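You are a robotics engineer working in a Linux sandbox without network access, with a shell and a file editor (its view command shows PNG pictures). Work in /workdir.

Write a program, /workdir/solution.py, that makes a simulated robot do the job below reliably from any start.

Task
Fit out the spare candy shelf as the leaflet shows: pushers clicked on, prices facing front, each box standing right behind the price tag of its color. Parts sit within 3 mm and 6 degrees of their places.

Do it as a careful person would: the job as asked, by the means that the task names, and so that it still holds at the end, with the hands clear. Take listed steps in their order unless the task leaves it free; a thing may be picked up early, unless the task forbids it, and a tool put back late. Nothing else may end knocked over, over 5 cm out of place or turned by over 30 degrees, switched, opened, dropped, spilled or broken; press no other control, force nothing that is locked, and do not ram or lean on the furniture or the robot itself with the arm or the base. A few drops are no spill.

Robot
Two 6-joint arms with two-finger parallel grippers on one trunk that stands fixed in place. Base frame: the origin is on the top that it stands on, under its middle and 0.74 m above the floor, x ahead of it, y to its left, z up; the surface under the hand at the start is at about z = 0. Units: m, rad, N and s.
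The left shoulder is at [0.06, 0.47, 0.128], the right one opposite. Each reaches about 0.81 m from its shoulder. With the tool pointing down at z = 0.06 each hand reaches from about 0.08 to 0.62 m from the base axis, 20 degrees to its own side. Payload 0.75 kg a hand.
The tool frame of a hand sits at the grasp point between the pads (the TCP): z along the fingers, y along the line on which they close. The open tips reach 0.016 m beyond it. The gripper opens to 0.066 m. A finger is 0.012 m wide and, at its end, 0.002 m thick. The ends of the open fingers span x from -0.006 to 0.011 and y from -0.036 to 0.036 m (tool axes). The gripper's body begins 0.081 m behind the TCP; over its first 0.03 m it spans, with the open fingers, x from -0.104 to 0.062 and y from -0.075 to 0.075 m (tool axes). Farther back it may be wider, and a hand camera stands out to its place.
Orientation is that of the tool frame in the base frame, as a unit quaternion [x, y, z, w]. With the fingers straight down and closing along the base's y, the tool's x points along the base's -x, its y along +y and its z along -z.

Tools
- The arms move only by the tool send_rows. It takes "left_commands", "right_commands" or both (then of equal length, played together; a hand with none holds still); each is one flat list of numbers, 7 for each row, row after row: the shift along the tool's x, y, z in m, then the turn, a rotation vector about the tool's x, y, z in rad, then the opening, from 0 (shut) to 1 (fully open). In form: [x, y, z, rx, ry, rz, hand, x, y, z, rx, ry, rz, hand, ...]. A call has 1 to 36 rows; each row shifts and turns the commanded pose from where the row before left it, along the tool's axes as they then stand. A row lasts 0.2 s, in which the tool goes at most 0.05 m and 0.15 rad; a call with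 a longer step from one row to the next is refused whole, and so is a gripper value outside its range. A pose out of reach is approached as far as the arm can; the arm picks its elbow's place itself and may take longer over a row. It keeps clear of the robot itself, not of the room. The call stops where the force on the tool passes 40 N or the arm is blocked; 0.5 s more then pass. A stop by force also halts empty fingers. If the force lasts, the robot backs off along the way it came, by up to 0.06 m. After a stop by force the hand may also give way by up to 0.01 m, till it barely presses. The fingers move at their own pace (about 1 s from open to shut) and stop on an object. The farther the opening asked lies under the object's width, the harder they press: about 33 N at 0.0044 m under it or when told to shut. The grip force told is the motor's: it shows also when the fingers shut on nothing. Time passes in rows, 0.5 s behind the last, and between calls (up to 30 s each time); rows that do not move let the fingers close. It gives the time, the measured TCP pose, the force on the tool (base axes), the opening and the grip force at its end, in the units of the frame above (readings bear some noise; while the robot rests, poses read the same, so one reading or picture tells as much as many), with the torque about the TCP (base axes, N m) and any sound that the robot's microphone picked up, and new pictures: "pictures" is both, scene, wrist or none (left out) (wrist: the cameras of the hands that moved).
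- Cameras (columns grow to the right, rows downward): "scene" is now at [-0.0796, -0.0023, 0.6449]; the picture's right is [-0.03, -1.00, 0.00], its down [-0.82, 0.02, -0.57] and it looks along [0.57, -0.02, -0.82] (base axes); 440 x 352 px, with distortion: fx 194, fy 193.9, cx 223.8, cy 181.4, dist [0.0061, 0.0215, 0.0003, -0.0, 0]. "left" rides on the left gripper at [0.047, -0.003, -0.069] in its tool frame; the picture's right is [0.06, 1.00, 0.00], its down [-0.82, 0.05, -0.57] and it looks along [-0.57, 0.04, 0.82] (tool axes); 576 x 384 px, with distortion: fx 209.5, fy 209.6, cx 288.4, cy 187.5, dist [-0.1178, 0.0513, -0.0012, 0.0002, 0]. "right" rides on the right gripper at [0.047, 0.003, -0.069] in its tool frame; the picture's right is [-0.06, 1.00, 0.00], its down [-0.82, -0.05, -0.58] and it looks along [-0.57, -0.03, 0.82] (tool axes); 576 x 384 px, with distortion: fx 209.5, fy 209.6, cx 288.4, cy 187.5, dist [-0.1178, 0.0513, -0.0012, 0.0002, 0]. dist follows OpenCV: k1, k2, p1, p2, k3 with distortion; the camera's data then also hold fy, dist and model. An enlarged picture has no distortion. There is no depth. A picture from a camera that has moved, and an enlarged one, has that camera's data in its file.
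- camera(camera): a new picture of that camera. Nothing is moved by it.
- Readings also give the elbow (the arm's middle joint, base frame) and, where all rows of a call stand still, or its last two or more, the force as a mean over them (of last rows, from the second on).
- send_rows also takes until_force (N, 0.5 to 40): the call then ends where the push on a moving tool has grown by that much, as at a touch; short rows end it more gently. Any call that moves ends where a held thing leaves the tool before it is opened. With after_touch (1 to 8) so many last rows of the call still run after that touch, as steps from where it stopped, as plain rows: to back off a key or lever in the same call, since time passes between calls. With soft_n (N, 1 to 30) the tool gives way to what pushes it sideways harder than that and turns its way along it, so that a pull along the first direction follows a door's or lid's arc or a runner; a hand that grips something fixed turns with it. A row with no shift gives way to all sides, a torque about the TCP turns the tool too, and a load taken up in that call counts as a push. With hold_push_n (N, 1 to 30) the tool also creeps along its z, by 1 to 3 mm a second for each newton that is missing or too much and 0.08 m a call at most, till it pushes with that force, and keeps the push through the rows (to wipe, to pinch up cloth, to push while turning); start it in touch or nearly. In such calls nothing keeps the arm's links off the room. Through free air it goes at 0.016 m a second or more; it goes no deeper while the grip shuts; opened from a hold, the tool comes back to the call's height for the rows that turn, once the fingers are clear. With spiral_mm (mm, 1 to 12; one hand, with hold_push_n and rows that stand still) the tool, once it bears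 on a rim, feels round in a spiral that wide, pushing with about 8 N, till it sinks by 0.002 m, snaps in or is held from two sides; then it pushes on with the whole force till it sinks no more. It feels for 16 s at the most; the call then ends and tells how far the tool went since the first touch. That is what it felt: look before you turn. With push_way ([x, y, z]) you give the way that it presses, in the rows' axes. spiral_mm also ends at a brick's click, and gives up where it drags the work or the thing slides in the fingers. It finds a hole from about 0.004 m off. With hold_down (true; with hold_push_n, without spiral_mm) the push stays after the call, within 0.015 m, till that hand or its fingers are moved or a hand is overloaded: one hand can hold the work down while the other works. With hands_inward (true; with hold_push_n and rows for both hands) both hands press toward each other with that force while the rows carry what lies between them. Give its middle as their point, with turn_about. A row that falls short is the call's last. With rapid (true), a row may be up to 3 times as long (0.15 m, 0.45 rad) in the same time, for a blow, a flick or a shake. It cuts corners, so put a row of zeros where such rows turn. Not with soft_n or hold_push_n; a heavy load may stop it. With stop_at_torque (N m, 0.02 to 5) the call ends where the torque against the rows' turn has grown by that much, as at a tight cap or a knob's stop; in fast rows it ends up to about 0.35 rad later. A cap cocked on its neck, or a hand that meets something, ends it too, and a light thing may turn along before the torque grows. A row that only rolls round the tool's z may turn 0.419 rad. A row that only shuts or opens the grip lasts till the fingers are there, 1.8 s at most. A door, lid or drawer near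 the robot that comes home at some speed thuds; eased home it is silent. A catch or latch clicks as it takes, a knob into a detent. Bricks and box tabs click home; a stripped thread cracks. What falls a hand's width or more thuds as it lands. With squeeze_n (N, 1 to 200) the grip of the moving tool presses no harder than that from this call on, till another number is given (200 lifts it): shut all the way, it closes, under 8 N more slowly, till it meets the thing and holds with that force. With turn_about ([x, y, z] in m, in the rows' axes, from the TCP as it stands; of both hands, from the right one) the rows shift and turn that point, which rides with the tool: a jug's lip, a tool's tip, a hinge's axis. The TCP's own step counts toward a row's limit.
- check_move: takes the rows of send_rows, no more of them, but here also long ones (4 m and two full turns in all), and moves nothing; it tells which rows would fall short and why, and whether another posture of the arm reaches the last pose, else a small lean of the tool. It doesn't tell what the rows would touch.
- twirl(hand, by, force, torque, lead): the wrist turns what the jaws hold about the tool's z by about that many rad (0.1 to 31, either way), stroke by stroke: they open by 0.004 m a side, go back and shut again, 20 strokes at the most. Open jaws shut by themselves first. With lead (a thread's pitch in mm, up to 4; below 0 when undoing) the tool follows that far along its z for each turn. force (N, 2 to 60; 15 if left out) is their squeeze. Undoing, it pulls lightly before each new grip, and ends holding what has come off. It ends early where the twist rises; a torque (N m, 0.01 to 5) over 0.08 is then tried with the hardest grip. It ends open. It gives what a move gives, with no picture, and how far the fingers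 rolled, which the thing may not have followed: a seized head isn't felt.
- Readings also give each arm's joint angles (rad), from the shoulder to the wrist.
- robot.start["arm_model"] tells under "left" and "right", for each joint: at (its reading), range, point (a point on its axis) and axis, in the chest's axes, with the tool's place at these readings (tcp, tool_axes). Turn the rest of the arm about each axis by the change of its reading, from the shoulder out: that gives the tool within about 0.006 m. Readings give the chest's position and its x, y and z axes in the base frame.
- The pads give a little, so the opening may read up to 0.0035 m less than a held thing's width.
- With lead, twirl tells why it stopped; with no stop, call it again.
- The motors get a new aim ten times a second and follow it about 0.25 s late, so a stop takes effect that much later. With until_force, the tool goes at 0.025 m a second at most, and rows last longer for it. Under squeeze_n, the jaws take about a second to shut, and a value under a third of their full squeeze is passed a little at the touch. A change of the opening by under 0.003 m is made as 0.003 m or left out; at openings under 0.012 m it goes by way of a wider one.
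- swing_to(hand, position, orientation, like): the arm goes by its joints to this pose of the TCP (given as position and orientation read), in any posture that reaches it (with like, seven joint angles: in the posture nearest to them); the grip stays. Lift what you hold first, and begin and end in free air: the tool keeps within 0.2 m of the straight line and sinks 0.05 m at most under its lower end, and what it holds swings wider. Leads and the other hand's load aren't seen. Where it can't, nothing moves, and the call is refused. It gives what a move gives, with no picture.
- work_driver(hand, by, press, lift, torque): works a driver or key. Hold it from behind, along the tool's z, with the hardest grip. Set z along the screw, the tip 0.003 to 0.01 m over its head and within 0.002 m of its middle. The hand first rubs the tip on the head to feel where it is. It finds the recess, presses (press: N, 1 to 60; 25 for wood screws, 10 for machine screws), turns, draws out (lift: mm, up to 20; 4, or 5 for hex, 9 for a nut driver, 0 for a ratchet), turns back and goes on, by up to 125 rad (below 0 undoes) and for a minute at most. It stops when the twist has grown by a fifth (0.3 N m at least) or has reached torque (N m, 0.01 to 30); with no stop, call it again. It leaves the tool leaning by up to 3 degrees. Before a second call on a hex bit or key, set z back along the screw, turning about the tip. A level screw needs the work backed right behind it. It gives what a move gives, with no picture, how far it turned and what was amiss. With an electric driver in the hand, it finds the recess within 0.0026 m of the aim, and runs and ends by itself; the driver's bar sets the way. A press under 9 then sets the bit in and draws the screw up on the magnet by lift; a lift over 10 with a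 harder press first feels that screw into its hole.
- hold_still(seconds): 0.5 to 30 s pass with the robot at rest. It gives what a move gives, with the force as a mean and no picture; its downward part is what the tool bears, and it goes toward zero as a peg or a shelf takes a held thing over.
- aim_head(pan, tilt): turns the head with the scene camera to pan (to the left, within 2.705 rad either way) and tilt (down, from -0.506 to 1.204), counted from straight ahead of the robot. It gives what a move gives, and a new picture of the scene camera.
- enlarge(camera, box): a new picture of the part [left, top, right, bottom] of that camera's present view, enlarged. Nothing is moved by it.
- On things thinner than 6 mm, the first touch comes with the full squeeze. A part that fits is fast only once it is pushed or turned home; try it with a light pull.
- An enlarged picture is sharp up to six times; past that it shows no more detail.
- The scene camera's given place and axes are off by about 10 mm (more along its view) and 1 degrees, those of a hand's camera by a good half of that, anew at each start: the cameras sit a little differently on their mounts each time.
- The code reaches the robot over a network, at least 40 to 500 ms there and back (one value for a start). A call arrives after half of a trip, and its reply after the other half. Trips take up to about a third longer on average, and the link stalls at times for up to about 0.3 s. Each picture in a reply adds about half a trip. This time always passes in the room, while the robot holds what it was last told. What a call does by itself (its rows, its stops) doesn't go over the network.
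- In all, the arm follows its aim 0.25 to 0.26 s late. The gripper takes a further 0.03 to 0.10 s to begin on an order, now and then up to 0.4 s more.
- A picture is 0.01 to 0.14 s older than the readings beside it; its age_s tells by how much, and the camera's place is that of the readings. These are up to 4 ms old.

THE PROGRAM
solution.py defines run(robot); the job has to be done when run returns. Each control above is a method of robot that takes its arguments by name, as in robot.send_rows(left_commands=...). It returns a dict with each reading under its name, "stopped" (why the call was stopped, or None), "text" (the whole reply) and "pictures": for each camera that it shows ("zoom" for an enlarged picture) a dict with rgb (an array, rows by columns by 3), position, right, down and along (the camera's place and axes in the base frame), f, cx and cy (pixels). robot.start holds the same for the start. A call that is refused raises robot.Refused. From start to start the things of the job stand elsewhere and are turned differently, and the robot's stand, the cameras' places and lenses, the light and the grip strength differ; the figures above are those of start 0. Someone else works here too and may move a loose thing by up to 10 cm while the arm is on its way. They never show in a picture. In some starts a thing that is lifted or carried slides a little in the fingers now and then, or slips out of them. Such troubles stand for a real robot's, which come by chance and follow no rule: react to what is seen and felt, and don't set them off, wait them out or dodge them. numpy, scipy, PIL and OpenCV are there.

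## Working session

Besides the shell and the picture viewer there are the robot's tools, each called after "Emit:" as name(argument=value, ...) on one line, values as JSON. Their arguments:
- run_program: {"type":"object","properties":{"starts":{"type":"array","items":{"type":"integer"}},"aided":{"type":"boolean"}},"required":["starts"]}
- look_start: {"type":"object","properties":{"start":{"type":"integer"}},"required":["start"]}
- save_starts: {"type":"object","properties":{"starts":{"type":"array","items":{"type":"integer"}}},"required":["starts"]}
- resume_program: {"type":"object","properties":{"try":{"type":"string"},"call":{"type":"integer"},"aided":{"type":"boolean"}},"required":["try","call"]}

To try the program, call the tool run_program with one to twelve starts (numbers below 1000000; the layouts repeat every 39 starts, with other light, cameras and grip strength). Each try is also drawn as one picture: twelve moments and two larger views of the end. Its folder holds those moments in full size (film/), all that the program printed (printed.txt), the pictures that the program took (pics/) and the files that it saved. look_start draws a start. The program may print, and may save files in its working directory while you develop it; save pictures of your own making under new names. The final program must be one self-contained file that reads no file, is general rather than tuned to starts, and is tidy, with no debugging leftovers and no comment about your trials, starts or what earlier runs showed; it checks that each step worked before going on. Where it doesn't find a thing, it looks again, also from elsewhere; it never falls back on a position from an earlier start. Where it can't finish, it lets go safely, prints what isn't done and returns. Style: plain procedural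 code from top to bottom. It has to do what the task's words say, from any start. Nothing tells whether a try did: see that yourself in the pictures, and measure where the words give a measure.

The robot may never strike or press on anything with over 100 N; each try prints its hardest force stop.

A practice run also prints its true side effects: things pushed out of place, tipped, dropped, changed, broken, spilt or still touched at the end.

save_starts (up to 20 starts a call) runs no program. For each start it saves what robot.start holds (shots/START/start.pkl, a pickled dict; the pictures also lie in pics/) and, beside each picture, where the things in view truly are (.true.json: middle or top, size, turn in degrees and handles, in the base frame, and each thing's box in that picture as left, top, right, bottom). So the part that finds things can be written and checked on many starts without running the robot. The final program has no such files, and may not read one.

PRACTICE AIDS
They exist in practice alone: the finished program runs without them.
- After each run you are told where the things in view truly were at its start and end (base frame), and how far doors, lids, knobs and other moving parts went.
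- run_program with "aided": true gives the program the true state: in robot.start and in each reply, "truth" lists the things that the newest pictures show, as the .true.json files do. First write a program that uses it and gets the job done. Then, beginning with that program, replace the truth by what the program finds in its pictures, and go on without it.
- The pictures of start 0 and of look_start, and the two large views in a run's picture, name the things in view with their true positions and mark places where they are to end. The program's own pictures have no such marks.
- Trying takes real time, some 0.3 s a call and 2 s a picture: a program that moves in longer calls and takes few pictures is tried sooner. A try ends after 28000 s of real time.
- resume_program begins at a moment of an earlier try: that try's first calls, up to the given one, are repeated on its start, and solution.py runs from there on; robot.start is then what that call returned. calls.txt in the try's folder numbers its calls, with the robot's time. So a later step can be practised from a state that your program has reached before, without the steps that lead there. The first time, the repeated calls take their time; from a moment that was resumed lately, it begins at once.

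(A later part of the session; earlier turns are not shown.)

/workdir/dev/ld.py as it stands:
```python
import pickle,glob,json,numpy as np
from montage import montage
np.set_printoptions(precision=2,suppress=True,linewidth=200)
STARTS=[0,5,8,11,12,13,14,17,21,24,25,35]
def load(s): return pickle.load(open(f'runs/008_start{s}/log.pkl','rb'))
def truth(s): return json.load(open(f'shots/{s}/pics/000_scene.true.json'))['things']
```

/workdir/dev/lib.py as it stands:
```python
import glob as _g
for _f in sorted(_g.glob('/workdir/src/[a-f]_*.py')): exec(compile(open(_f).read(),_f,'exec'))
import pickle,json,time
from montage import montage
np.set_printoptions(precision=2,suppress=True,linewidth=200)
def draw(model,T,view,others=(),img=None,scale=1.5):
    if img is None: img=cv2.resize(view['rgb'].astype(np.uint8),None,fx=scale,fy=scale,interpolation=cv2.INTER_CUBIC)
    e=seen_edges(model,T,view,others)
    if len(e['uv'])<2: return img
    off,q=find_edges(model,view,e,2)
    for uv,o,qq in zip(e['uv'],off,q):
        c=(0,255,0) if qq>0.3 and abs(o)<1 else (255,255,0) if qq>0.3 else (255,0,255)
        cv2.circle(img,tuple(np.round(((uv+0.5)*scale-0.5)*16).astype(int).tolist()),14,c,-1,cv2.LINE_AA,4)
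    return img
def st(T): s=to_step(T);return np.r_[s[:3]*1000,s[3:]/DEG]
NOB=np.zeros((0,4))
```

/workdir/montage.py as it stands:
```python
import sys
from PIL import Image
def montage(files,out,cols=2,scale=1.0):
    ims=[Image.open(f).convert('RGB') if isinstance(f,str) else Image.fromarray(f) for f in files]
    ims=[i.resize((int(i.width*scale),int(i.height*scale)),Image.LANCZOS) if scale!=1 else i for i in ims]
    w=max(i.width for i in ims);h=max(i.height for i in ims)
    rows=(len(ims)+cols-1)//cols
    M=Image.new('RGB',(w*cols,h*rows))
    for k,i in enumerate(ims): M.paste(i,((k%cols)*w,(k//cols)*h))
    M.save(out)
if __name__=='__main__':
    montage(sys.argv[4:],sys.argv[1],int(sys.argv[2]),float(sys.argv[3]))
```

View /workdir/m1.png

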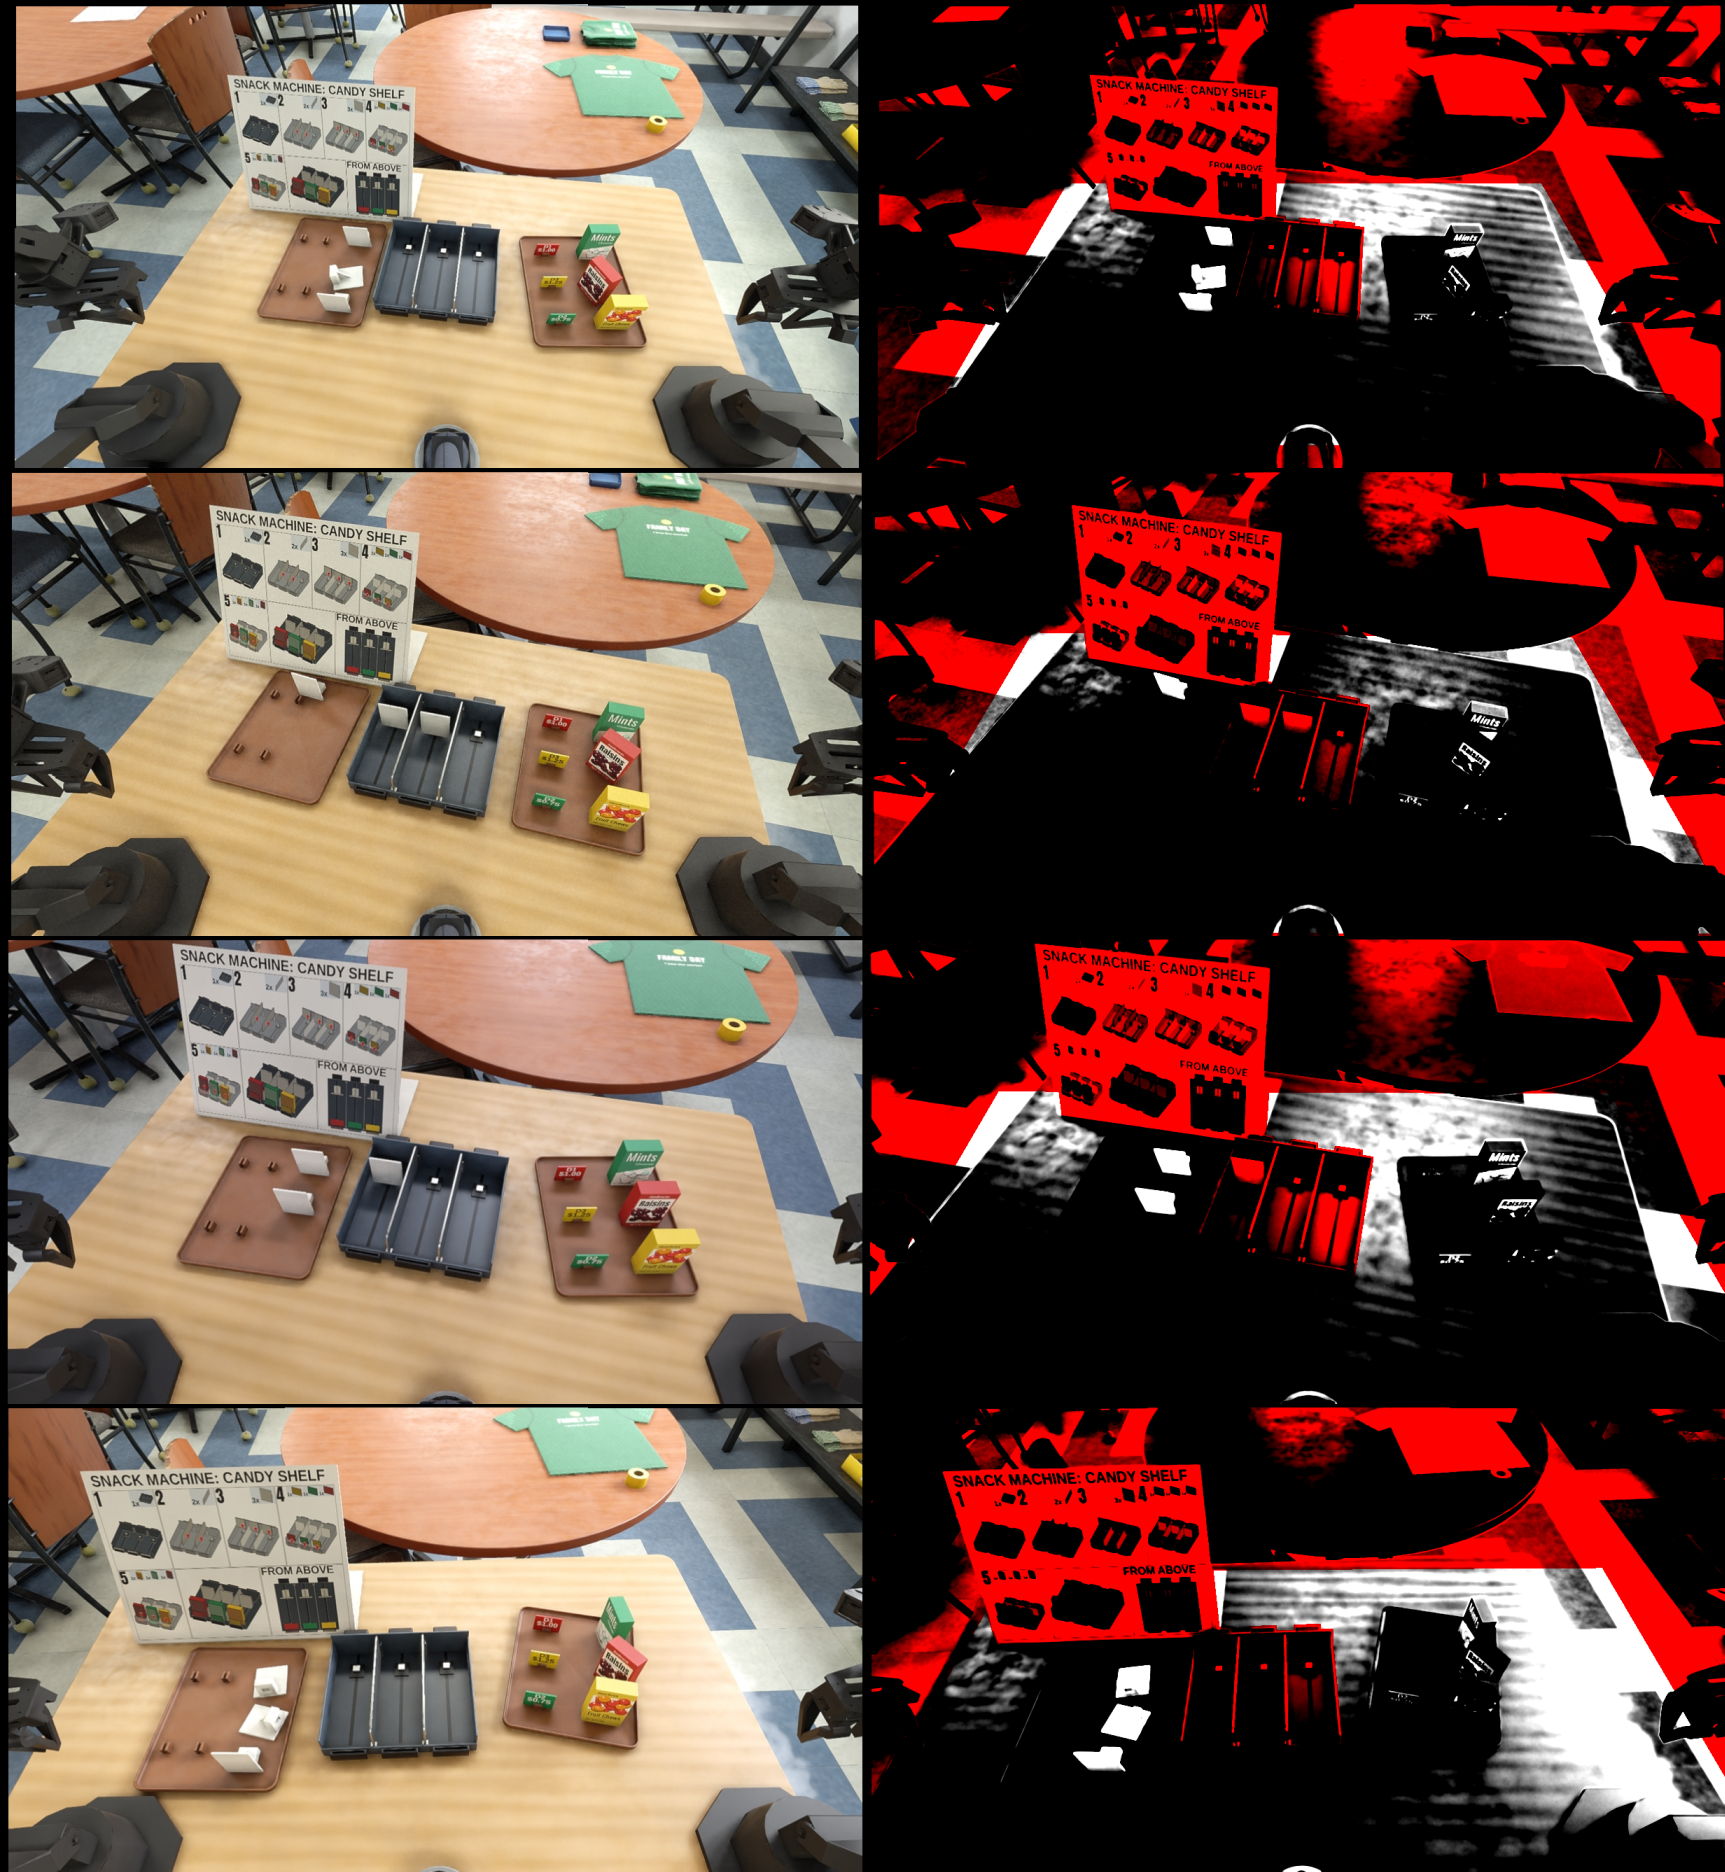

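```bash
cd /workdir && cat dev/t11.py; ls runs | tail -30; grep -n "PLAN\|TROUBLE\|!!\|closed\|_grip\|_take" runs/015_start71/log.txt | sed -n 1,70p | cut -c1-230 | tail -32
```

```text
exec(open('dev/lib.py').read());exec(open('dev/ld.py').read())
import sys
SC=pickle.load(open('scene.pkl','rb'));ims=[]
def wp(model,T): return model['planes']@inv(T)
NAMES={'raisin box':BOXES['red'],'mint box':BOXES['green'],'fruit chew box':BOXES['yellow'],'red price tag':TAGS['red'],'green price tag':TAGS['green'],'yellow price tag':TAGS['yellow'],'lane pusher':PUSHER,'lane divider':DIVIDER}
for s in STARTS[int(sys.argv[1])::2]:
    L,start=load(s);p={x[0]:x[2] for x in L if x[1]=='scene'};S=SC[s]['S'];A=S@inv(SC[s]['St'])
    tr=truth(s);t0=time.time();out=[]
    for tag,names in (('rtray',list(NAMES)[:6]),('ltray',['lane divider']*2+['lane pusher']*3)):
        v=make_view(p[tag],SC[s]['cam'],NOB);known=[(SHELF,S),(LEAFLET,S@shift(.146,.3))];img=None
        for n in names:
            m=NAMES[n];others=np.concatenate([wp(*k) for k in known])
            free=~np.any([outline_mask(*k,v,2) for k in known],0)
            rests=m['rests'][:2 if m is PUSHER else 1]
            G=line_guesses(m,rests,v,free) if m is DIVIDER else blob_guesses(m,rests,v,free,others)
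            R=best_poses(m,G,[v],others,spread([15,15,1],[0.7,0.7,10]))
            R=[r for r in R if plane_distance(others,apply(r[1],m['points'])).min()>-0.003]
            if not R: out.append('NONE');continue
            sc,T=R[0];known.append((m,T))
            c=apply(T,[(m['corners'].min(0)+m['corners'].max(0))/2])[0]
            t=min([t for t in tr if t['name']==n],key=lambda t:norm(apply(A,[t['centre']])[0]-c))
            ya=np.arctan2(T[1,1],T[0,1])/DEG-to_step(A)[5]/DEG+(90 if m is DIVIDER else 0)*0
            if m is DIVIDER: ya=np.arctan2(T[1,1],T[0,1])/DEG-to_step(A)[5]/DEG
            alt=[r[0] for r in R if (norm(apply(r[1],[m['middle']])-apply(T,[m['middle']]))>0.005 or abs(r[1][:3,1]@T[:3,1])<0.98) and (m not in (PUSHER,DIVIDER) if False else True) and norm(apply(r[1],[m['middle']])-apply(T,[m['middle']]))<(0.035 if n[:4]=='lane' else 9)]
            out.append('%.2f/%.2f %.0f,%.0f'%(sc,max(alt+[0]),norm(apply(A,[t['centre']])[0]-c)*1000,(ya-t['yaw']+90)%180-90))
        for m,T in known[2:]: img=draw(m,T,v,np.concatenate([wp(*k) for k in known if k[1] is not T]),img,1.2)
        ims.append(img)
    print(s,' | '.join(out),'%.0fs'%(time.time()-t0),flush=True)
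montage(ims,f'm{1+int(sys.argv[1])}.png',4,0.85)
002_start1
013_start0
013_start13
013_start5
014_start0
014_start13
014_start21
014_start31
014_start5
014_start7
015_start31
015_start44
015_start45
015_start48
015_start50
015_start51
015_start60
015_start67
015_start71
015_start73
373:   0508_grip divider like 0.56 moved [ 4.9 -0.7 -0.4 -0.4 -0.5  0. ] 809.8
405:   0540_grip divider like 0.63 moved [ 1.3  0.4 -0.5 -0.2 -0.1 -0. ] 852.6
417:PLAN pusher 7.8 [('left', 117), ('right', 28)] 875.2
418:   0561_take pusher like 0.68 moved [ 4.   2.1  2.2 -0.5  1.1  0.3] 902.2
419:   0564_take pusher like 0.59 moved [-0.1  0.   0.2  0.   0.  -0. ] 906.3
420:   closed 0.0291 [ 1.3  0.2  1.4 -0.1  0.4 -0.6]
421:   0568_grip pusher like 0.64 moved [-0.1  0.2 -0.1  0.   0.   0.7] 912.6
422:   0570_grip pusher like 0.53 moved [ 0.   0.4  0.3  0.3 -0.2  0.2] 917.6
423:   0573_take pusher like 0.65 moved [ 0.3  0.9  1.2  0.6 -0.1 -0.1] 924.4
424:   0575_take pusher like 0.73 moved [ 1.  -0.2 -1.5 -0.6 -0.8  0.5] 926.7
425:   closed 0.0027 [-1.7  0.4  0.8  0.7 -0.2  0.1]
426:   0581_grip pusher like 0.56 moved [-0.1  0.1 -1.4  0.   0.4  0.1] 936.0
431:   0588_grip pusher like 0.72 moved [ 0.1  0.1  0.6 -0.3 -0.2 -0.1] 945.7
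436:   0596_grip pusher like 0.68 moved [ 0.3  0.4 -0.   0.3 -0.3  0.3] 954.4
454:  !! call 614 982.3 None {'heard': 'snap'}
467:PLAN pusher inf [] 1004.9
468:TROUBLE no way was found to take the pusher to its place [1004.9, 633]
475:PLAN pusher inf [] 1004.9
476:TROUBLE no way was found to take the pusher to its place [1004.9, 641]
483:PLAN pusher inf [] 1004.9
484:TROUBLE no way was found to take the pusher to its place [1004.9, 649]
491:PLAN pusher inf [] 1004.9
492:TROUBLE no way was found to take the pusher to its place [1004.9, 657]
499:PLAN pusher inf [] 1004.9
500:TROUBLE no way was found to take the pusher to its place [1004.9, 665]
507:PLAN pusher inf [] 1004.9
508:TROUBLE no way was found to take the pusher to its place [1004.9, 673]
515:PLAN pusher inf [] 1004.9
516:TROUBLE no way was found to take the pusher to its place [1004.9, 681]
523:PLAN pusher inf [] 1004.9
524:TROUBLE no way was found to take the pusher to its place [1004.9, 689]
531:PLAN pusher inf [] 1004.9
```

```bash
cd /workdir && grep -h "ASTRAY" -B1 runs/015_*/log.txt | grep stock | cut -c1-150 | awk '{print}' | head -40; grep -c "stock" runs/015_*/log.txt;  grep -c "ASTRAY" runs/015_*/log.txt; grep -c "NOT IN" runs/015_*/log.txt
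```

```text
   stock divider ('0.82', array([-0.1,  4.7,  0. ,  4.9,  0. ,  0. ]))
   stock divider ('0.82', array([-0.2,  4.7,  0. ,  4.9,  0. ,  0. ]))
   stock divider ('0.89', array([-0.3,  3.6, -0. ,  3.9,  0.1,  0. ]))
   stock divider ('0.89', array([-0.2,  3.6, -0. ,  3.7,  0.1,  0. ]))
   stock divider ('0.89', array([-0.3,  3.6, -0. ,  3.7,  0.2,  0. ]))
   stock divider ('0.89', array([-0.2,  3.6, -0. ,  3.7,  0.1,  0. ]))
   stock divider ('0.89', array([-0.6,  3.7, -0.1,  3.7,  0.4,  0. ]))
   stock green box ('0.78', array([ 3.1, -1.1, -0.6,  0.7, -1.7, -0.6]))
   stock divider ('0.89', array([-0.4,  3.6,  0. ,  3.7,  0.8,  0.1]))
   stock green box ('0.72', array([ 2.7, -1.4, -0.6,  0.5, -1.5, -0.7]))
   stock green box ('0.67', array([ 3.2,  0.1, -0.4, -0.3, -0.3, -0. ]))
   stock green box ('0.67', array([ 3.1,  0.2, -0.4, -0.2, -0.2,  0. ]))
   stock divider ('0.83', array([ 0.1, -4.3,  0. , -4.2, -0.1, -0. ]))
   stock divider ('0.90', array([ 0. , -3.7, -0. , -3.7,  0. ,  0. ]))
   stock divider ('0.90', array([ 0.1, -3.7,  0. , -3.7, -0. ,  0. ]))
   stock divider ('0.90', array([ 0.2, -3.7,  0. , -3.7, -0. ,  0. ]))
   stock divider ('0.90', array([ 0.2, -3.7,  0. , -3.7, -0. ,  0. ]))
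   stock divider ('0.90', array([ 0.2, -3.7,  0. , -3.7,  0. ,  0. ]))
   stock divider ('0.90', array([ 0.2, -3.7,  0. , -3.7, -0. ,  0. ]))
   stock divider ('0.90', array([ 0.2, -3.7,  0. , -3.7, -0. ,  0. ]))
   stock divider ('0.90', array([ 0.2, -3.7,  0. , -3.7, -0. ,  0. ]))
   stock divider ('0.90', array([ 0.2, -3.7,  0. , -3.7, -0. ,  0. ]))
   stock divider ('0.90', array([ 0.2, -3.7,  0. , -3.7, -0. ,  0. ]))
runs/015_start31/log.txt:42
runs/015_start44/log.txt:42
runs/015_start45/log.txt:19
runs/015_start48/log.txt:25
runs/015_start50/log.txt:42
runs/015_start51/log.txt:42
runs/015_start60/log.txt:19
runs/015_start67/log.txt:0
runs/015_start71/log.txt:21
runs/015_start73/log.txt:21
runs/015_start31/log.txt:0
runs/015_start44/log.txt:0
runs/015_start45/log.txt:0
runs/015_start48/log.txt:0
runs/015_start50/log.txt:10
runs/015_start51/log.txt:2
runs/015_start60/log.txt:0
runs/015_start67/log.txt:0
runs/015_start71/log.txt:11
runs/015_start73/log.txt:0
runs/015_start31/log.txt:2
runs/015_start44/log.txt:4
runs/015_start45/log.txt:0
runs/015_start48/log.txt:0
runs/015_start50/log.txt:2
runs/015_start51/log.txt:14
runs/015_start60/log.txt:1
runs/015_start67/log.txt:0
runs/015_start71/log.txt:8
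runs/015_start73/log.txt:1
```

```bash
cd /workdir && ls runs/015_start51 | grep -v "^0" ; grep "_done" runs/015_*/log.txt | cut -c10-150 | grep -v divider; grep -n "reach" runs/015_start71/log.txt runs/015_start71/printed.txt | cut -c1-300
```

```text
1000_take.jpg
1000_take.pkl
1002_take.jpg
1002_take.pkl
1006_grip.jpg
1006_grip.pkl
1013_grip.jpg
1013_grip.pkl
1021_grip.jpg
1021_grip.pkl
1042_grip.jpg
1042_grip.pkl
1049_done.jpg
1049_done.pkl
1054_astray.jpg
1054_astray.pkl
1060_survey.jpg
1060_survey.pkl
calls.txt
film
film.png
log.txt
pics
printed.txt
solution.py
start31/log.txt:   0280_done pusher like 0.65 off [ 0.4  0.1 -0.   0.3  0.2  0.2] 550.5
start31/log.txt:   0345_done pusher like 0.75 off [ 0.5 -0.1  0.2 -0.1 -0.1  0.1] 660.4
start31/log.txt:   0417_done pusher like 0.66 off [ 0.3 -0.1  0.2 -0.2 -0.1  0.4] 791.2
start31/log.txt:   0480_done red price tag like 0.81 off [-0.9 -0.5 -0.3 -0.4  1.6 -0.2] 896.2
start31/log.txt:   0553_done green price tag like 0.86 off [-0.4 -0.2  0.2  0.1  4.  -0.2] 1016.1
start31/log.txt:   0637_done yellow price tag like 0.86 off [-0.2 -0.8  0.4 -0.3  1.2 -0.4] 1155.2
start31/log.txt:   0711_done red box like 0.80 off [-0.4 -1.1  0.3  0.1  0.4  1.2] 1285.5
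start31/log.txt:   0774_done green box like 0.68 off [-0.4  1.4  0.1  0.1  0.3  0.1] 1392.6
start31/log.txt:   0838_done yellow box like 0.61 off [ 2.2 -0.2 -0.1 -0.3 -1.3 -0.4] 1497.8
start44/log.txt:   0372_done pusher like 0.70 off [ 0.5  0.   0.2 -0.1 -0.3 -0.3] 529.6
start44/log.txt:   0428_done pusher like 0.63 off [ 0.5 -0.1  0.2 -0.2 -0.1  0.2] 601.5
start44/log.txt:   0489_done pusher like 0.64 off [ 0.6 -0.1  0.2 -0.2 -0.2  0. ] 685.3
start44/log.txt:   0552_done red price tag like 0.89 off [-0.9  0.2 -0.5 -0.8  1.6  0.4] 764.7
start44/log.txt:   0613_done green price tag like 0.84 off [-0.3  0.5  0.9  0.  -0.2 -0.1] 840.3
start44/log.txt:   0681_done yellow price tag like 0.72 off [-1.6  0.5 -0.2  0.5  0.6  0.1] 923.7
start44/log.txt:   0746_done red box like 0.81 off [-1.4  1.2 -0.2  0.   0.6 -0.8] 1008.9
start44/log.txt:   0810_done green box like 0.67 off [-1.1  0.6  0.   0.   1.  -0.7] 1092.5
start44/log.txt:   0875_done yellow box like 0.71 off [ 0.5  1.  -0.  -0.1 -0.  -0.8] 1177.6
start48/log.txt:   0284_done pusher like 0.65 off [ 0.7 -0.1  0.2  0.2  0.  -0.3] 497.1
start48/log.txt:   0363_done pusher like 0.68 off [0.1 0.1 0.2 0.1 0.2 0.2] 643.9
start50/log.txt:   0293_done pusher like 0.51 off [ 1.5  0.3 -0.7  0.4 -0.  -0.4] 544.8
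start50/log.txt:   0363_done pusher like 0.59 off [ 0.7  0.   0.3  0.2 -0.5 -0.3] 666.1
start50/log.txt:   0437_done pusher like 0.68 off [ 0.4 -0.2  0.5 -0.2 -0.2  0.1] 791.9
start50/log.txt:   0501_done red price tag like 0.87 off [-0.2 -0.6 -0.5 -0.5 -0.3 -0.4] 889.9
start50/log.txt:   0569_done green price tag like 0.92 off [-0.2 -0.   0.2  0.   0.7  0.1] 994.4
start50/log.txt:   0660_done yellow price tag like 0.73 off [-0.5  0.4 -0.9 -0.1  0.8  0.6] 1120.8
start50/log.txt:   0726_done red box like 0.73 off [-1.3  0.2 -0.1 -0.   0.5  0.7] 1222.8
start50/log.txt:   0792_done green box like 0.71 off [-0.3 -2.   0.1  0.1  0.3 -0.9] 1322.4
start50/log.txt:   0856_done yellow box like 0.69 off [-1.5 -0.8 -0.3 -0.1  0.4 -0.1] 1418.8
start51/log.txt:   0461_done pusher like 0.76 off [ 0.2  0.1  0.4  0.   0.2 -0.1] 718.7
start51/log.txt:   0534_done pusher like 0.75 off [ 0.3 -0.1  0.3 -0.1  0.1  0.1] 835.4
start51/log.txt:   0604_done pusher like 0.74 off [ 0.4 -0.1  0.6 -0.3  0.1 -0.1] 947.5
start51/log.txt:   0666_done red price tag like 0.83 off [ 0.  -0.4 -1.1 -0.1  0.   0.3] 1034.0
start51/log.txt:   0727_done green price tag like 0.89 off [-0.6 -0.  -0.2  0.   1.3  0.1] 1118.4
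start51/log.txt:   0799_done yellow price tag like 0.82 off [ 0.   0.5  0.2 -0.1  0.3  0.6] 1212.8
start51/log.txt:   0888_done red box like 0.86 off [ 1.5  0.8 -0.1 -0.1  0.6 -0.8] 1332.5
start51/log.txt:   0986_done green box like 0.65 off [ 1.5  0.6 -0.3  0.1  0.7 -0.2] 1461.3
start51/log.txt:   1049_done yellow box like 0.64 off [-1.6  0.8 -0.5 -0.1  0.6  0.2] 1548.1
start71/log.txt:   0622_done pusher like 0.74 off [ 0.7 -0.   0.1 -0.2 -0.2  0.3] 990.0
start73/log.txt:   0295_done pusher like 0.52 off [ 1.5  0.4 -1.2  0.2  0.4  0.9] 593.6
runs/015_start71/log.txt:356:  !! call 477 748.6 None {'left hand out of reach, approached as far as the arm can': "row 1 (row 1: the arm would meet the robot's body; short by 0.005 m and 0.0 rad)"}
runs/015_start71/log.txt:357:TROUBLE the left arm stopped: left hand out of reach, approached as far as the arm can [748.6, 477]
runs/015_start71/printed.txt:1:Trying again: the left arm stopped: left hand out of reach, approached as far as the arm can
```

```bash
cd /workdir && sed -n 1,200p runs/015_start71/log.txt | cut -c1-140 | grep -v "view \|  shelf " | sed -n 15,130p
```

```text
   sight 0.81 [ 0.6 -0.4 -0.4  0.   0.   0.1]
   sight 0.84 [ 0.1  0.5  0.1  0.  -0.1 -0. ]
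   sight 0.90 [ 0.2 -0.1 -0.2 -0.   0.  -0. ]
calibrated 8 0.8393145724722885 [11.6  0.1 -0.1] 140.3
  MISSING pusher
PLAN divider 2.1 [('left', 36)] 140.3
   0062_take divider like 0.76 moved [-0.3  0.8  0.8  0.6  0.2 -0.1] 167.3
   0066_take divider like 0.71 moved [ 0.6 -0.1  0.3  0.   0.3 -0. ] 172.8
   closed 0.002 [ 0.2 -0.6  0.1 -0.2  1.1  0.3]
   0072_grip divider like 0.54 moved [ 0.2 -0.  -0.6 -0.2 -0.7 -0. ] 182.0
   0080_grip divider like 0.70 moved [-0.7 -0.7  1.9 -0.   0.   0.2] 198.3
   0088_grip divider like 0.73 moved [-0.1  0.3 -0.   0.2 -0.   0. ] 206.6
     lower [ 0.8  0.4  0.3 -0.2  0.5] z 50.7 [0.  2.8 0.9] 
     lower [ 0.5  0.4  0.3 -0.3  0.6] z 48.8 [ 0.9 -1.8  1.6] 
     lower [ 0.1  0.5  0.4 -0.2  0.7] z 47.8 [0.4 1.6 1.1] 
     lower [ 0.2 -0.7  0.2 -0.2  0.7] z 47.1 [ 1.1 -1.   1.9] 
     lower [ 0.3 -0.9  0.1 -0.3  0.6] z 46.4 [ 0.5 -2.6  1.2] 
     lower [-0.6  0.2  0.2 -0.2  0.4] z 44.2 [ 0.6 -3.8  1.2] 
     lower [-0.3 -0.2  0.2 -0.2  0.4] z 42.3 [-1.1  2.8  0.4] 
     lower [-0.7 -0.1  0.3 -0.1  0.3] z 40.5 [-1.8  5.   0.3] 
     lower [-0.1 -0.4  0.3 -0.2  0.3] z 40.1 [-1.8  4.9  1.3] 
     lower [ 0.2 -0.   0.4 -0.1  0.3] z 37.9 [-2.7  6.2 -0.2] 
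     lower [-0.2  0.4  0.6 -0.1  0.2] z 34.7 [-3.3  8.6 -0.6] 
     lower [ 1.   0.6  0.7 -0.   0.2] z 32.9 [-3.2  8.4 -0.7] 
     lower [ 1.2  0.9  0.7 -0.1  0.4] z 32.0 [-1.8  7.3 -0.2] 
     lower [ 0.6  0.9  1.  -0.   0.5] z 28.4 [-2.6 11.2 -1.2] 
     lower [ 1.   0.4  1.1 -0.   0.6] z 27.1 [-3.  11.5 -1.1] 
     lower [ 0.8  0.6  1.1 -0.   0.6] z 25.9 [-2.7 10.2 -0.3] 
     lower [ 0.7 -0.4  1.2 -0.1  0.6] z 24.6 [-3.1 12.6  0.4] 
     lower [ 0.5 -0.8  1.1 -0.1  0.4] z 24.1 [ 2.6 -5.5  3.1] 
     lower [ 1.  -0.5  1.  -0.1  0.2] z 22.6 [ 2.7 -9.8  2.3] 
     lower [ 0.6 -0.5  1.  -0.   0.3] z 22.3 [ 2.  -8.3  3.2] 
     lower [ 0.6 -0.7  0.9 -0.1  0.1] z 21.9 [ 1.5 -7.8  4.6] 
     lower [ 0.3 -0.6  0.6 -0.2 -0.1] z 21.8 [ 2.  -8.6  5. ] 
     lower [ 0.2 -0.5  0.4 -0.1  0. ] z 21.8 [ 1.4 -8.   6. ] 
     lower [ 0.2 -0.6  0.3 -0.  -0. ] z 21.7 [-0.8 -5.8  8.4] 
   NOT IN [ 1.  -0.6 16.7  0.3 -8.9  0. ]
   0119_grip divider like 0.58 moved [-0.   0.  -0.1  0.   0.7  0.1] 248.3
     lower [-0.8 -0.4  0.6  2.8 -0. ] z 25.5 [ 1.2 -3.8  1. ] 
     lower [-0.3 -0.   0.5  1.9 -0.1] z 23.1 [ 0.8 -3.6  1.1] 
     lower [0.2 0.1 0.3 0.5 0.1] z 20.9 [ 0.9 -2.8  1.4] 
     lower [ 0.3 -0.1  0.2 -0.1  0.1] z 19.6 [ 0.4 -3.   3. ] 
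     lower [ 0.2 -0.3  0.1 -0.1  0.1] z 19.0 [-0.7 -0.9  4.4] 
     lower [ 0.7 -0.2 -0.1 -0.2  0.2] z 15.9 [ 0.3 -2.4  5.7] 
     lower [-0.2 -0.5 -0.2 -0.1  0.1] z 14.8 [-0.2 -1.6  6.1] 
     lower [ 0.2  0.2 -0.3 -0.1  0.2] z 11.0 [ 0.7 -2.6  4.9] 
     lower [-1.1  0.2 -0.3  0.   0.2] z 10.7 [ 0.  -0.5  4.6] 
     lower [-0.2  0.2 -0.3  0.   0.2] z 8.4 [-0.3 -0.4  4.9] 
     lower [-0.3  0.1 -0.4  0.   0.2] z 6.0 [-0.1 -1.1  4.6] 
     lower [-0.1  0.1 -0.3  0.   0.2] z 4.1 [-0.3 -0.8  4.2] 
     lower [ 0.   0.1 -0.3 -0.   0.2] z 4.1 [-2.   3.4  6.2] 
     lower [ 0.   0.  -0.3 -0.   0.2] z 4.0 [-2.5  3.6  6.7] 
     lower [ 0.1 -0.1 -0.3 -0.1  0.2] z 4.0 [-5.9 10.8  8.7] 
     lower [ 0.1 -0.2 -0.3 -0.1  0.1] z 4.0 [-6.1 11.5  9.8] 
   0140_grip divider like 0.70 moved [ 1.5  0.3 -0.1  0.1 -0.   0.2] 274.9
   0147_done divider like 0.74 off [ 2.3 -3.4  0.  -3.2 -0.2  0.1] 282.1
   stock divider ('0.83', array([ 0.1, -4.3,  0. , -4.2, -0.1, -0. ]))
   ASTRAY divider
   0152_astray divider  297.1
  MISSING pusher
PLAN divider 6.3 [('left', 2)] 297.1
   0161_take divider like 0.78 moved [ 1.9  0.5 -1.9  0.4 -0.  -0.3] 322.1
   0163_take divider like 0.70 moved [ 0.5  0.4  0.3 -0.3 -0.3  0.1] 324.6
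   closed 0.002 [ 1.2  0.  -0.4  0.   0.1  0.1]
   0168_grip divider like 0.48 moved [-3.6 -0.1  6.2 -0.4 -2.9  0.8] 332.6
   0175_grip divider like 0.69 moved [-3.4  0.6 -1.5  0.1  3.1 -0.8] 343.8
   0184_grip divider like 0.68 moved [-0.7 -0.1  0.1  0.1  0.2 -0.1] 354.1
     lower [ 0.3 -0.1 -0.5  0.2  0. ] z 47.9 [ 0.5 -3.9  1.3] 
     lower [ 0.6 -0.2 -0.7  0.2  0. ] z 46.2 [ 0.2 -3.2  1.6] 
     lower [ 0.1 -0.4 -0.8  0.1  0.1] z 44.1 [ 0.5 -1.1  2.1] 
     lower [ 0.4 -1.2 -1.   0.   0.1] z 44.2 [ 0.2 -1.7  2.9] 
     lower [ 0.4 -1.1 -1.   0.   0.1] z 44.2 [0.1 7.4 2.5] 
     lower [ 0.5 -1.  -1.  -0.4  0. ] z 44.8 [ 0.1 -5.1  3.9] 
     lower [ 0.3 -0.8 -0.9 -0.4  0.1] z 44.8 [ 0.5 -4.   2.4] 
     lower [ 0.3 -0.9 -0.9 -0.4  0. ] z 44.8 [0.1 8.3 2. ] 
     lower [ 0.7 -0.7 -0.8 -0.7 -0.2] z 45.0 [  0.6 -11.3   4.4] 
     lower [ 0.6 -0.6 -0.8 -0.7 -0.1] z 45.0 [ 1.1 -9.5  2.5] 
     lower [ 0.   0.1 -0.7 -0.7 -0. ] z 44.8 [  0.9 -12.9   1.9] 
     lower [-0.1  0.1 -0.7 -0.6 -0.1] z 44.7 [  0.8 -13.9   3.6] 
     lower [ 0.1 -0.  -0.8 -0.8 -0.3] z 44.8 [  0.6 -12.8   4.4] 
     lower [ 0.1 -0.  -0.8 -0.8 -0.3] z 44.8 [  0.5 -12.4   4.4] 
     lower [ 0.4  0.2 -1.  -0.9 -0.3] z 44.7 [  0.5 -12.8   5. ] 
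     lower [ 0.4  0.  -1.  -0.9 -0.2] z 44.7 [ 0.6 -2.4  4. ] 
     lower [ 0.3 -0.1 -1.  -0.9 -0.3] z 44.6 [ 0.3 -2.3  4.1] 
     lower [ 0.3 -0.1 -1.  -0.9 -0.3] z 44.6 [ 0.6 -2.   3.8] 
     lower [ 0.3 -0.1 -1.  -0.9 -0.3] z 44.6 [ 0.2 -1.9  4. ] 
     lower [ 0.3  0.  -1.  -0.9 -0.2] z 44.5 [ 0.5 -2.3  3.7] 
     lower [ 0.3  0.  -1.  -0.9 -0.2] z 44.5 [ 0.8 -2.1  3.9] 
     lower [ 0.3  0.  -1.  -0.9 -0.2] z 44.5 [ 0.3 -2.   3.9] 
     lower [ 0.2  0.  -1.  -0.9 -0.2] z 44.5 [ 0.8 -2.2  3.9] 
     lower [ 0.1 -0.  -1.  -0.8 -0.2] z 44.3 [ 0.5 -2.1  3.7] 
     lower [ 0.2 -0.  -1.  -0.8 -0.2] z 44.3 [ 0.6 -2.1  3.9] 
     lower [ 0.2 -0.  -1.  -0.8 -0.2] z 44.3 [ 0.4 -2.2  3.8] 
     lower [ 0.2 -0.  -1.  -0.8 -0.2] z 44.3 [ 0.4 -2.   3.9] 
     lower [ 0.1 -0.  -1.  -0.8 -0.2] z 44.2 [ 0.7 -1.9  3.5] 
     lower [ 0.2 -0.  -1.  -0.8 -0.2] z 44.2 [ 0.4 -1.9  3.9] 
     lower [ 0.1 -0.  -1.  -0.8 -0.2] z 44.2 [ 0.5 -2.2  3.4] 
     lower [ 0.1 -0.  -1.  -0.8 -0.2] z 44.2 [ 0.4 -2.2  3.5] 
     lower [ 0.   0.  -1.  -0.8 -0.2] z 44.1 [ 0.8 -1.7  3.4] 
     lower [ 0.   0.  -1.  -0.8 -0.2] z 44.1 [ 0.6 -1.7  3.4] 
     lower [ 0.   0.  -1.  -0.8 -0.2] z 44.1 [ 0.7 -2.   3.5] 
     lower [ 0.   0.  -1.  -0.8 -0.2] z 44.1 [ 0.5 -1.9  3.7] 
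     lower [-0.  -0.  -1.  -0.7 -0.2] z 44.0 [ 0.5 -1.9  3.2] 
     lower [ 0.8  1.6 -1.3 -1.  -0.5] z 41.1 [  0.4 -12.9   5.2] 
     lower [ 1.3  1.2 -1.3 -1.1  0.2] z 40.6 [ 0.2 11.2  7.5] 
   NOT IN [  0.8   1.6  35.6  -1.3 -13.1   0.1]
   0233_grip divider like 0.59 moved [-2.5  0.2  1.4  0.1  8.1 -0.1] 422.6
   0242_grip divider like 0.69 moved [-0.2 -0.4 -0.3 -0.1  0.2 -0.2] 435.2
     lower [-1.  -1.   0.2  0.1 -0.8] z 50.8 [-0.6 -4.3 -0.6] 
     lower [-0.8 -1.4  0.2  0.1 -0.9] z 50.7 [-0.6 -5.9 -0.5] 
     lower [ 0.4  1.1  0.8  0.1 -1.2] z 45.9 [ -0.1 -10.7  -1.8] 
     lower [ 1.5 -0.2  0.6 -0.  -0.6] z 44.7 [ 0.1 14.1  1.8] 
     lower [ 1.9 -0.3  0.5 -0.1 -0.6] z 44.8 [-0.1 12.4  2.6] 
     lower [-0.5 -1.3  0.2 -0.1 -0.6] z 44.8 [ 0.5 -2.2  0.5] 
     lower [-0.6 -0.9  0.3 -0.3 -0.6] z 44.7 [ 0.5 -7.2  0.9] 
     lower [-0.7 -0.8  0.3 -0.6 -1.1] z 45.2 [ -1.  -14.1   1.4] 
```

```bash
cd /workdir && python3 dev/montage.py m1.png 1 1.0 runs/015_start71/0184_grip.jpg runs/015_start71/0233_grip.jpg runs/015_start71/0633_survey.jpg; sed -n 130,420p runs/015_start71/log.txt | cut -c1-140 | grep -v "view \|lower" 
```

```text
   NOT IN [  0.8   1.6  35.6  -1.3 -13.1   0.1]
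    shelf 0.75 [-0.  0.  0.]
   0233_grip divider like 0.59 moved [-2.5  0.2  1.4  0.1  8.1 -0.1] 422.6
    shelf 0.76 [-0.  0. -0.]
   0242_grip divider like 0.69 moved [-0.2 -0.4 -0.3 -0.1  0.2 -0.2] 435.2
   NOT IN [ -0.7  -2.4  39.9  -0.3 -13.1  -1.4]
    shelf 0.77 [0. 0. 0.]
   0277_grip divider like 0.72 moved [-0.4 -0.   0.   0.   3.4 -0.1] 483.0
    shelf 0.78 [-0.  -0.1 -0. ]
   0286_grip divider like 0.65 moved [-0.6 -0.3  0.4  0.1  0.  -0.1] 494.4
   NOT IN [ -0.8  -0.8  39.4  -0.3 -13.1  -0.8]
    shelf 0.78 [0.  0.1 0. ]
   0342_grip divider like 0.68 moved [-1.4  0.4  1.6 -0.1  3.3  0. ] 572.7
    shelf 0.79 [-0.  -0.1 -0. ]
   0351_grip divider like 0.64 moved [-0.1 -0.2 -0.3  0.1 -0.1 -0. ] 584.2
   NOT IN [ -0.9  -2.   39.9  -1.  -12.9  -1.1]
    shelf 0.79 [0.  0.1 0. ]
   0383_grip divider like 0.67 moved [-0.3 -0.2  0.2 -0.1  2.4  0.1] 627.0
    shelf 0.81 [ 0. -0.  0.]
   0392_grip divider like 0.62 moved [-0.3  0.3  0.3  0.1 -0.1  0.1] 638.4
   NOT IN [ -0.1   0.4  40.2  -0.7 -12.6   0.3]
    shelf 0.80 [-0. -0. -0.]
   0411_grip divider like 0.63 moved [-0.2  0.1  0.3  0.   0.6  0.1] 662.1
   NOT IN [  0.3  -0.8  40.1  -1.2 -12.8  -0.2]
    shelf 0.80 [ 0.   0.1 -0. ]
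   0439_grip divider like 0.62 moved [ 0.1  0.   0.7 -0.1  2.9 -0.2] 699.3
    shelf 0.79 [ 0.  -0.1  0. ]
   0450_grip divider like 0.61 moved [-1.4  0.1  0.4  0.1  1.   0.2] 713.3
   NOT IN [  0.8  -1.9  36.8  -1.5 -11.7  -1.1]
    shelf 0.80 [ 0. -0.  0.]
   0463_grip divider like 0.70 moved [ 0.9 -0.3  0.7 -0.1  4.1 -0.1] 728.2
    shelf 0.79 [-0.  0. -0.]
   0473_grip divider like 0.64 moved [-1.7  0.2 -0.7  0.1  0.7  0.2] 741.8
  !! call 477 748.6 None {'left hand out of reach, approached as far as the arm can': "row 1 (row 1: the arm would meet the robot's body; sh
TROUBLE the left arm stopped: left hand out of reach, approached as far as the arm can [748.6, 477]
PLAN divider 5.2 [('left', 0), ('right', 34)] 753.4
   0481_grip divider like 0.60 moved [ 2.6  0.3 -1.1 -0.   0.2  0.3] 760.4
   0484_take divider like 0.36 moved [-0.2  0.3 -2.5 -0.1  0.3  0.3] 768.5
   0486_take divider like 0.48 moved [ 0.3  0.1  0.9  0.4 -0.6 -0.3] 771.0
   closed 0.002 [ 0.7 -0.5 -1.6  0.9 -0.5  0.1]
   0492_grip divider like 0.32 moved [ 1.7  0.1 -1.7  0.   3.7  0.1] 780.5
    shelf 0.84 [-0.  0. -0.]
   0500_grip divider like 0.45 moved [ 6.4 -0.2 -1.7 -0.  -3.2 -0.1] 800.0
    shelf 0.82 [0. 0. 0.]
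   0508_grip divider like 0.56 moved [ 4.9 -0.7 -0.4 -0.4 -0.5  0. ] 809.8
    shelf 0.81 [ 0.  0. -0.]
   0540_grip divider like 0.63 moved [ 1.3  0.4 -0.5 -0.2 -0.1 -0. ] 852.6
    shelf 0.82 [-0.  0. -0.]
   0547_done divider like 0.83 off [ 0.6  0.4 -0.1  0.2 -0.1 -0. ] 860.0
    shelf 0.81 [ 0. -0. -0.]
   stock divider ('0.90', array([ 0. , -3.7, -0. , -3.7,  0. ,  0. ]))
   ASTRAY divider
   0552_astray divider  875.2
   stock divider ('0.92', array([-0.4,  0.4, -0.1,  0.1,  0.4, -0.1]))
  MISSING pusher
PLAN pusher 7.8 [('left', 117), ('right', 28)] 875.2
   0561_take pusher like 0.68 moved [ 4.   2.1  2.2 -0.5  1.1  0.3] 902.2
   0564_take pusher like 0.59 moved [-0.1  0.   0.2  0.   0.  -0. ] 906.3
   closed 0.0291 [ 1.3  0.2  1.4 -0.1  0.4 -0.6]
python3.13: can't open file '/workdir/dev/montage.py': [Errno 2] No such file or directory
```

View /workdir/m1.png

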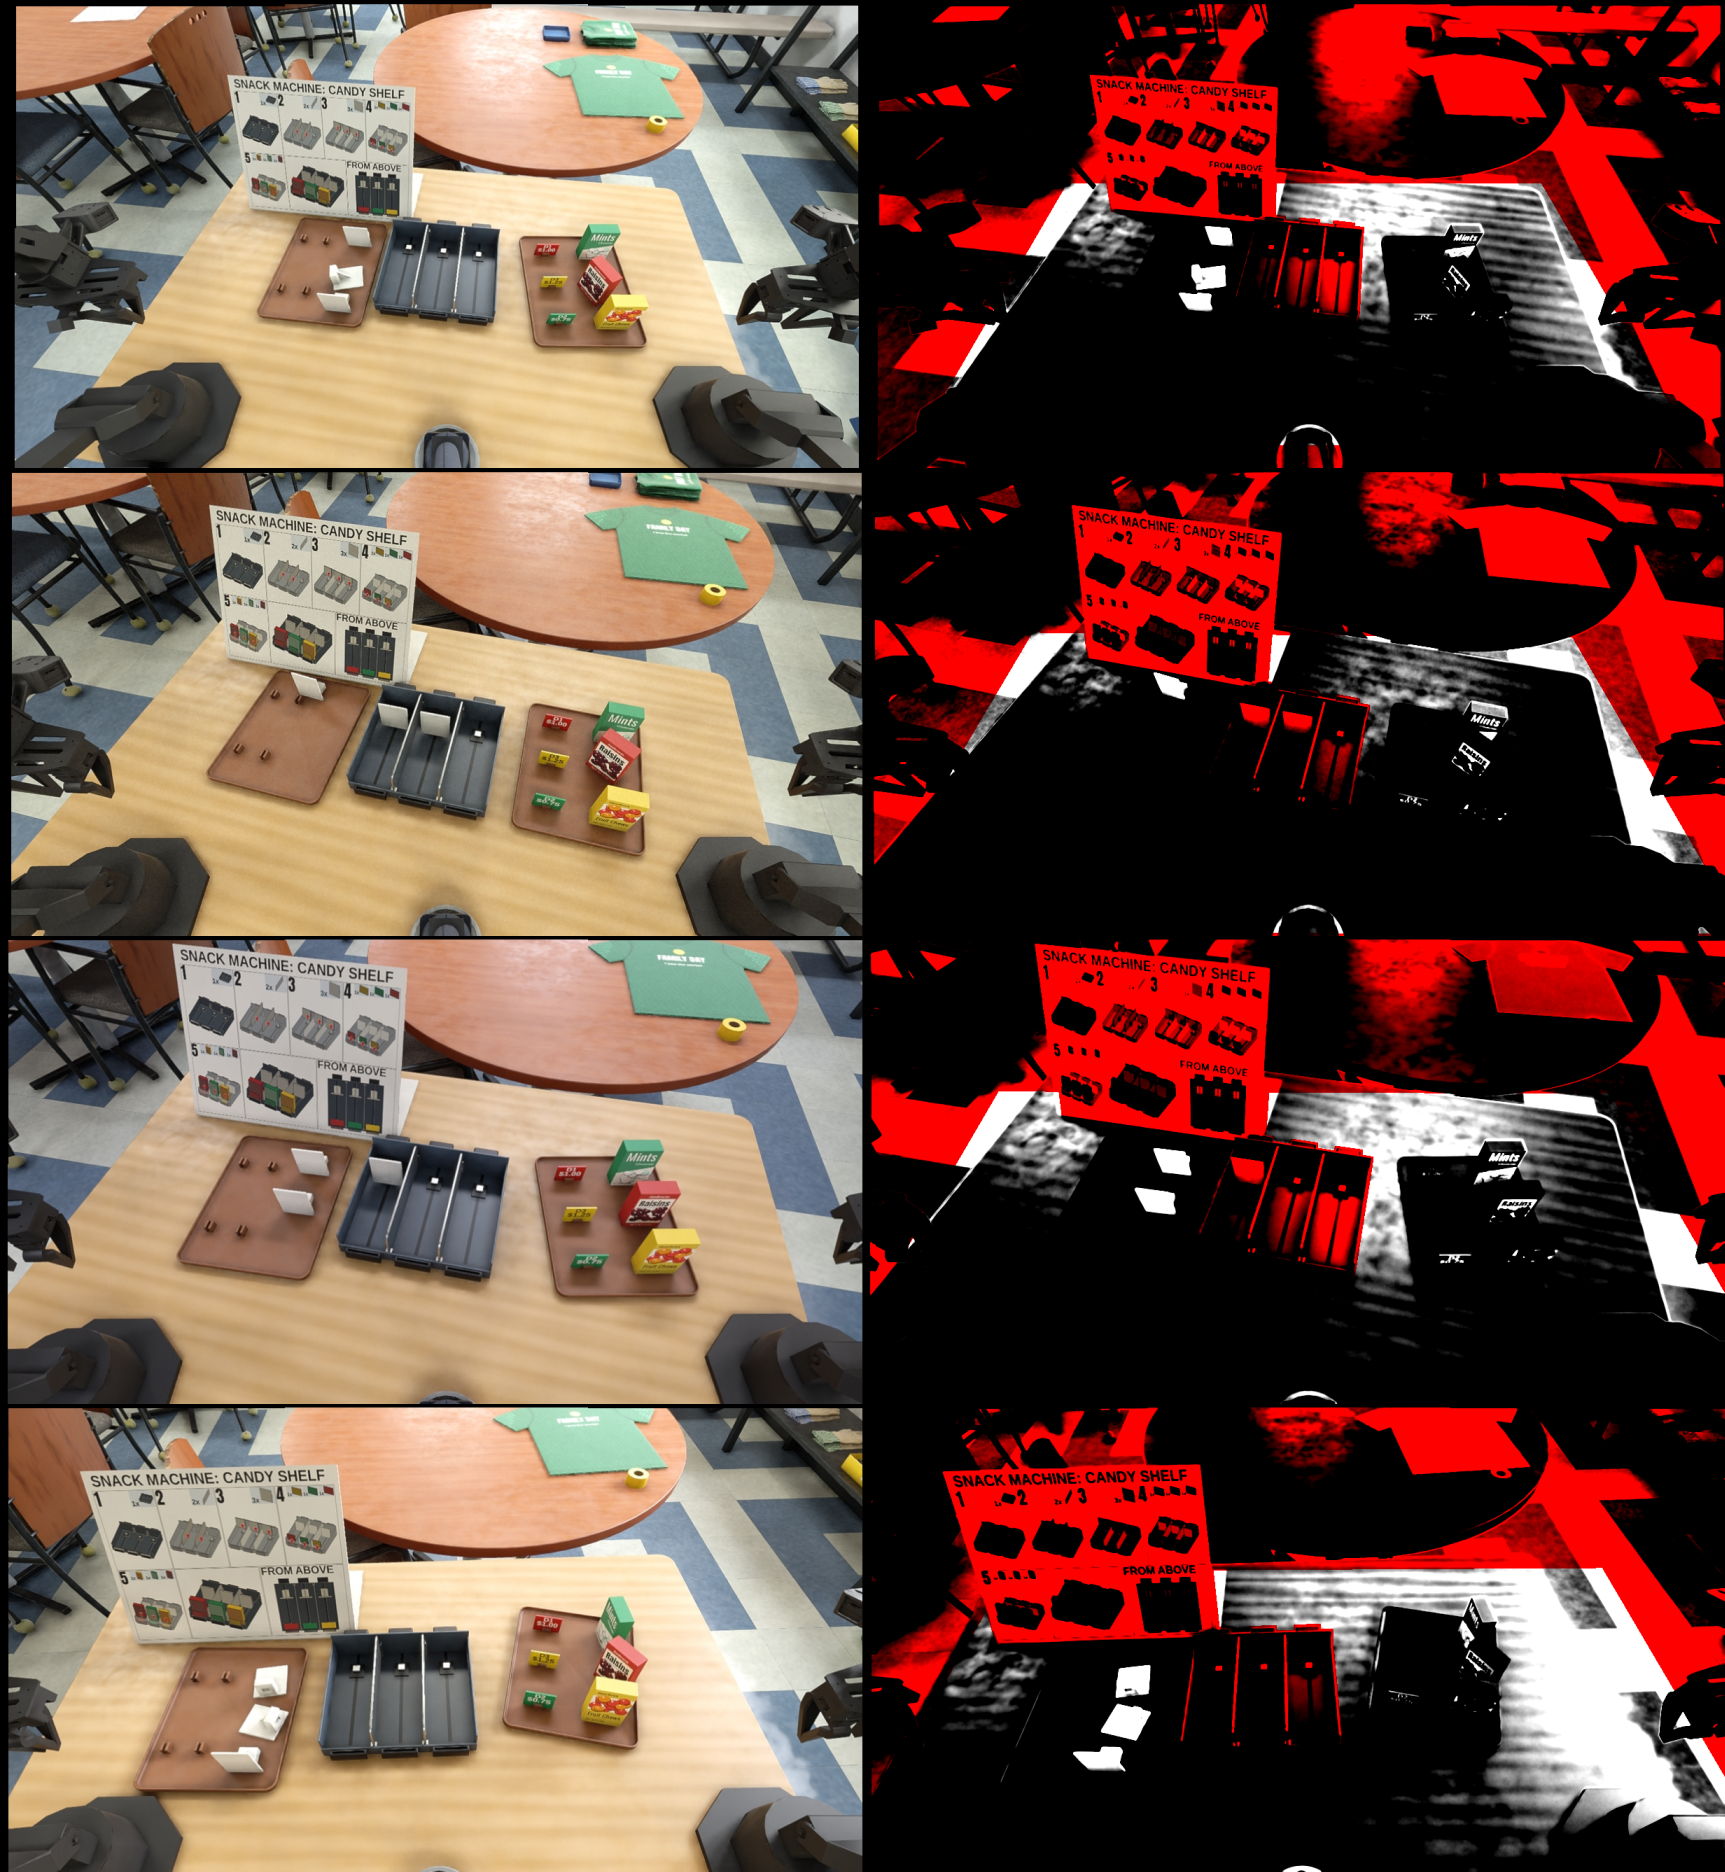

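```bash
cd /workdir && rm m1.png; python3 montage.py m1.png 1 0.9 runs/015_start71/0184_grip.jpg runs/015_start71/0233_grip.jpg; python3 montage.py m2.png 1 1 runs/015_start71/0633_survey.jpg; ls m1.png m2.png
```

```text
m1.png
m2.png
```

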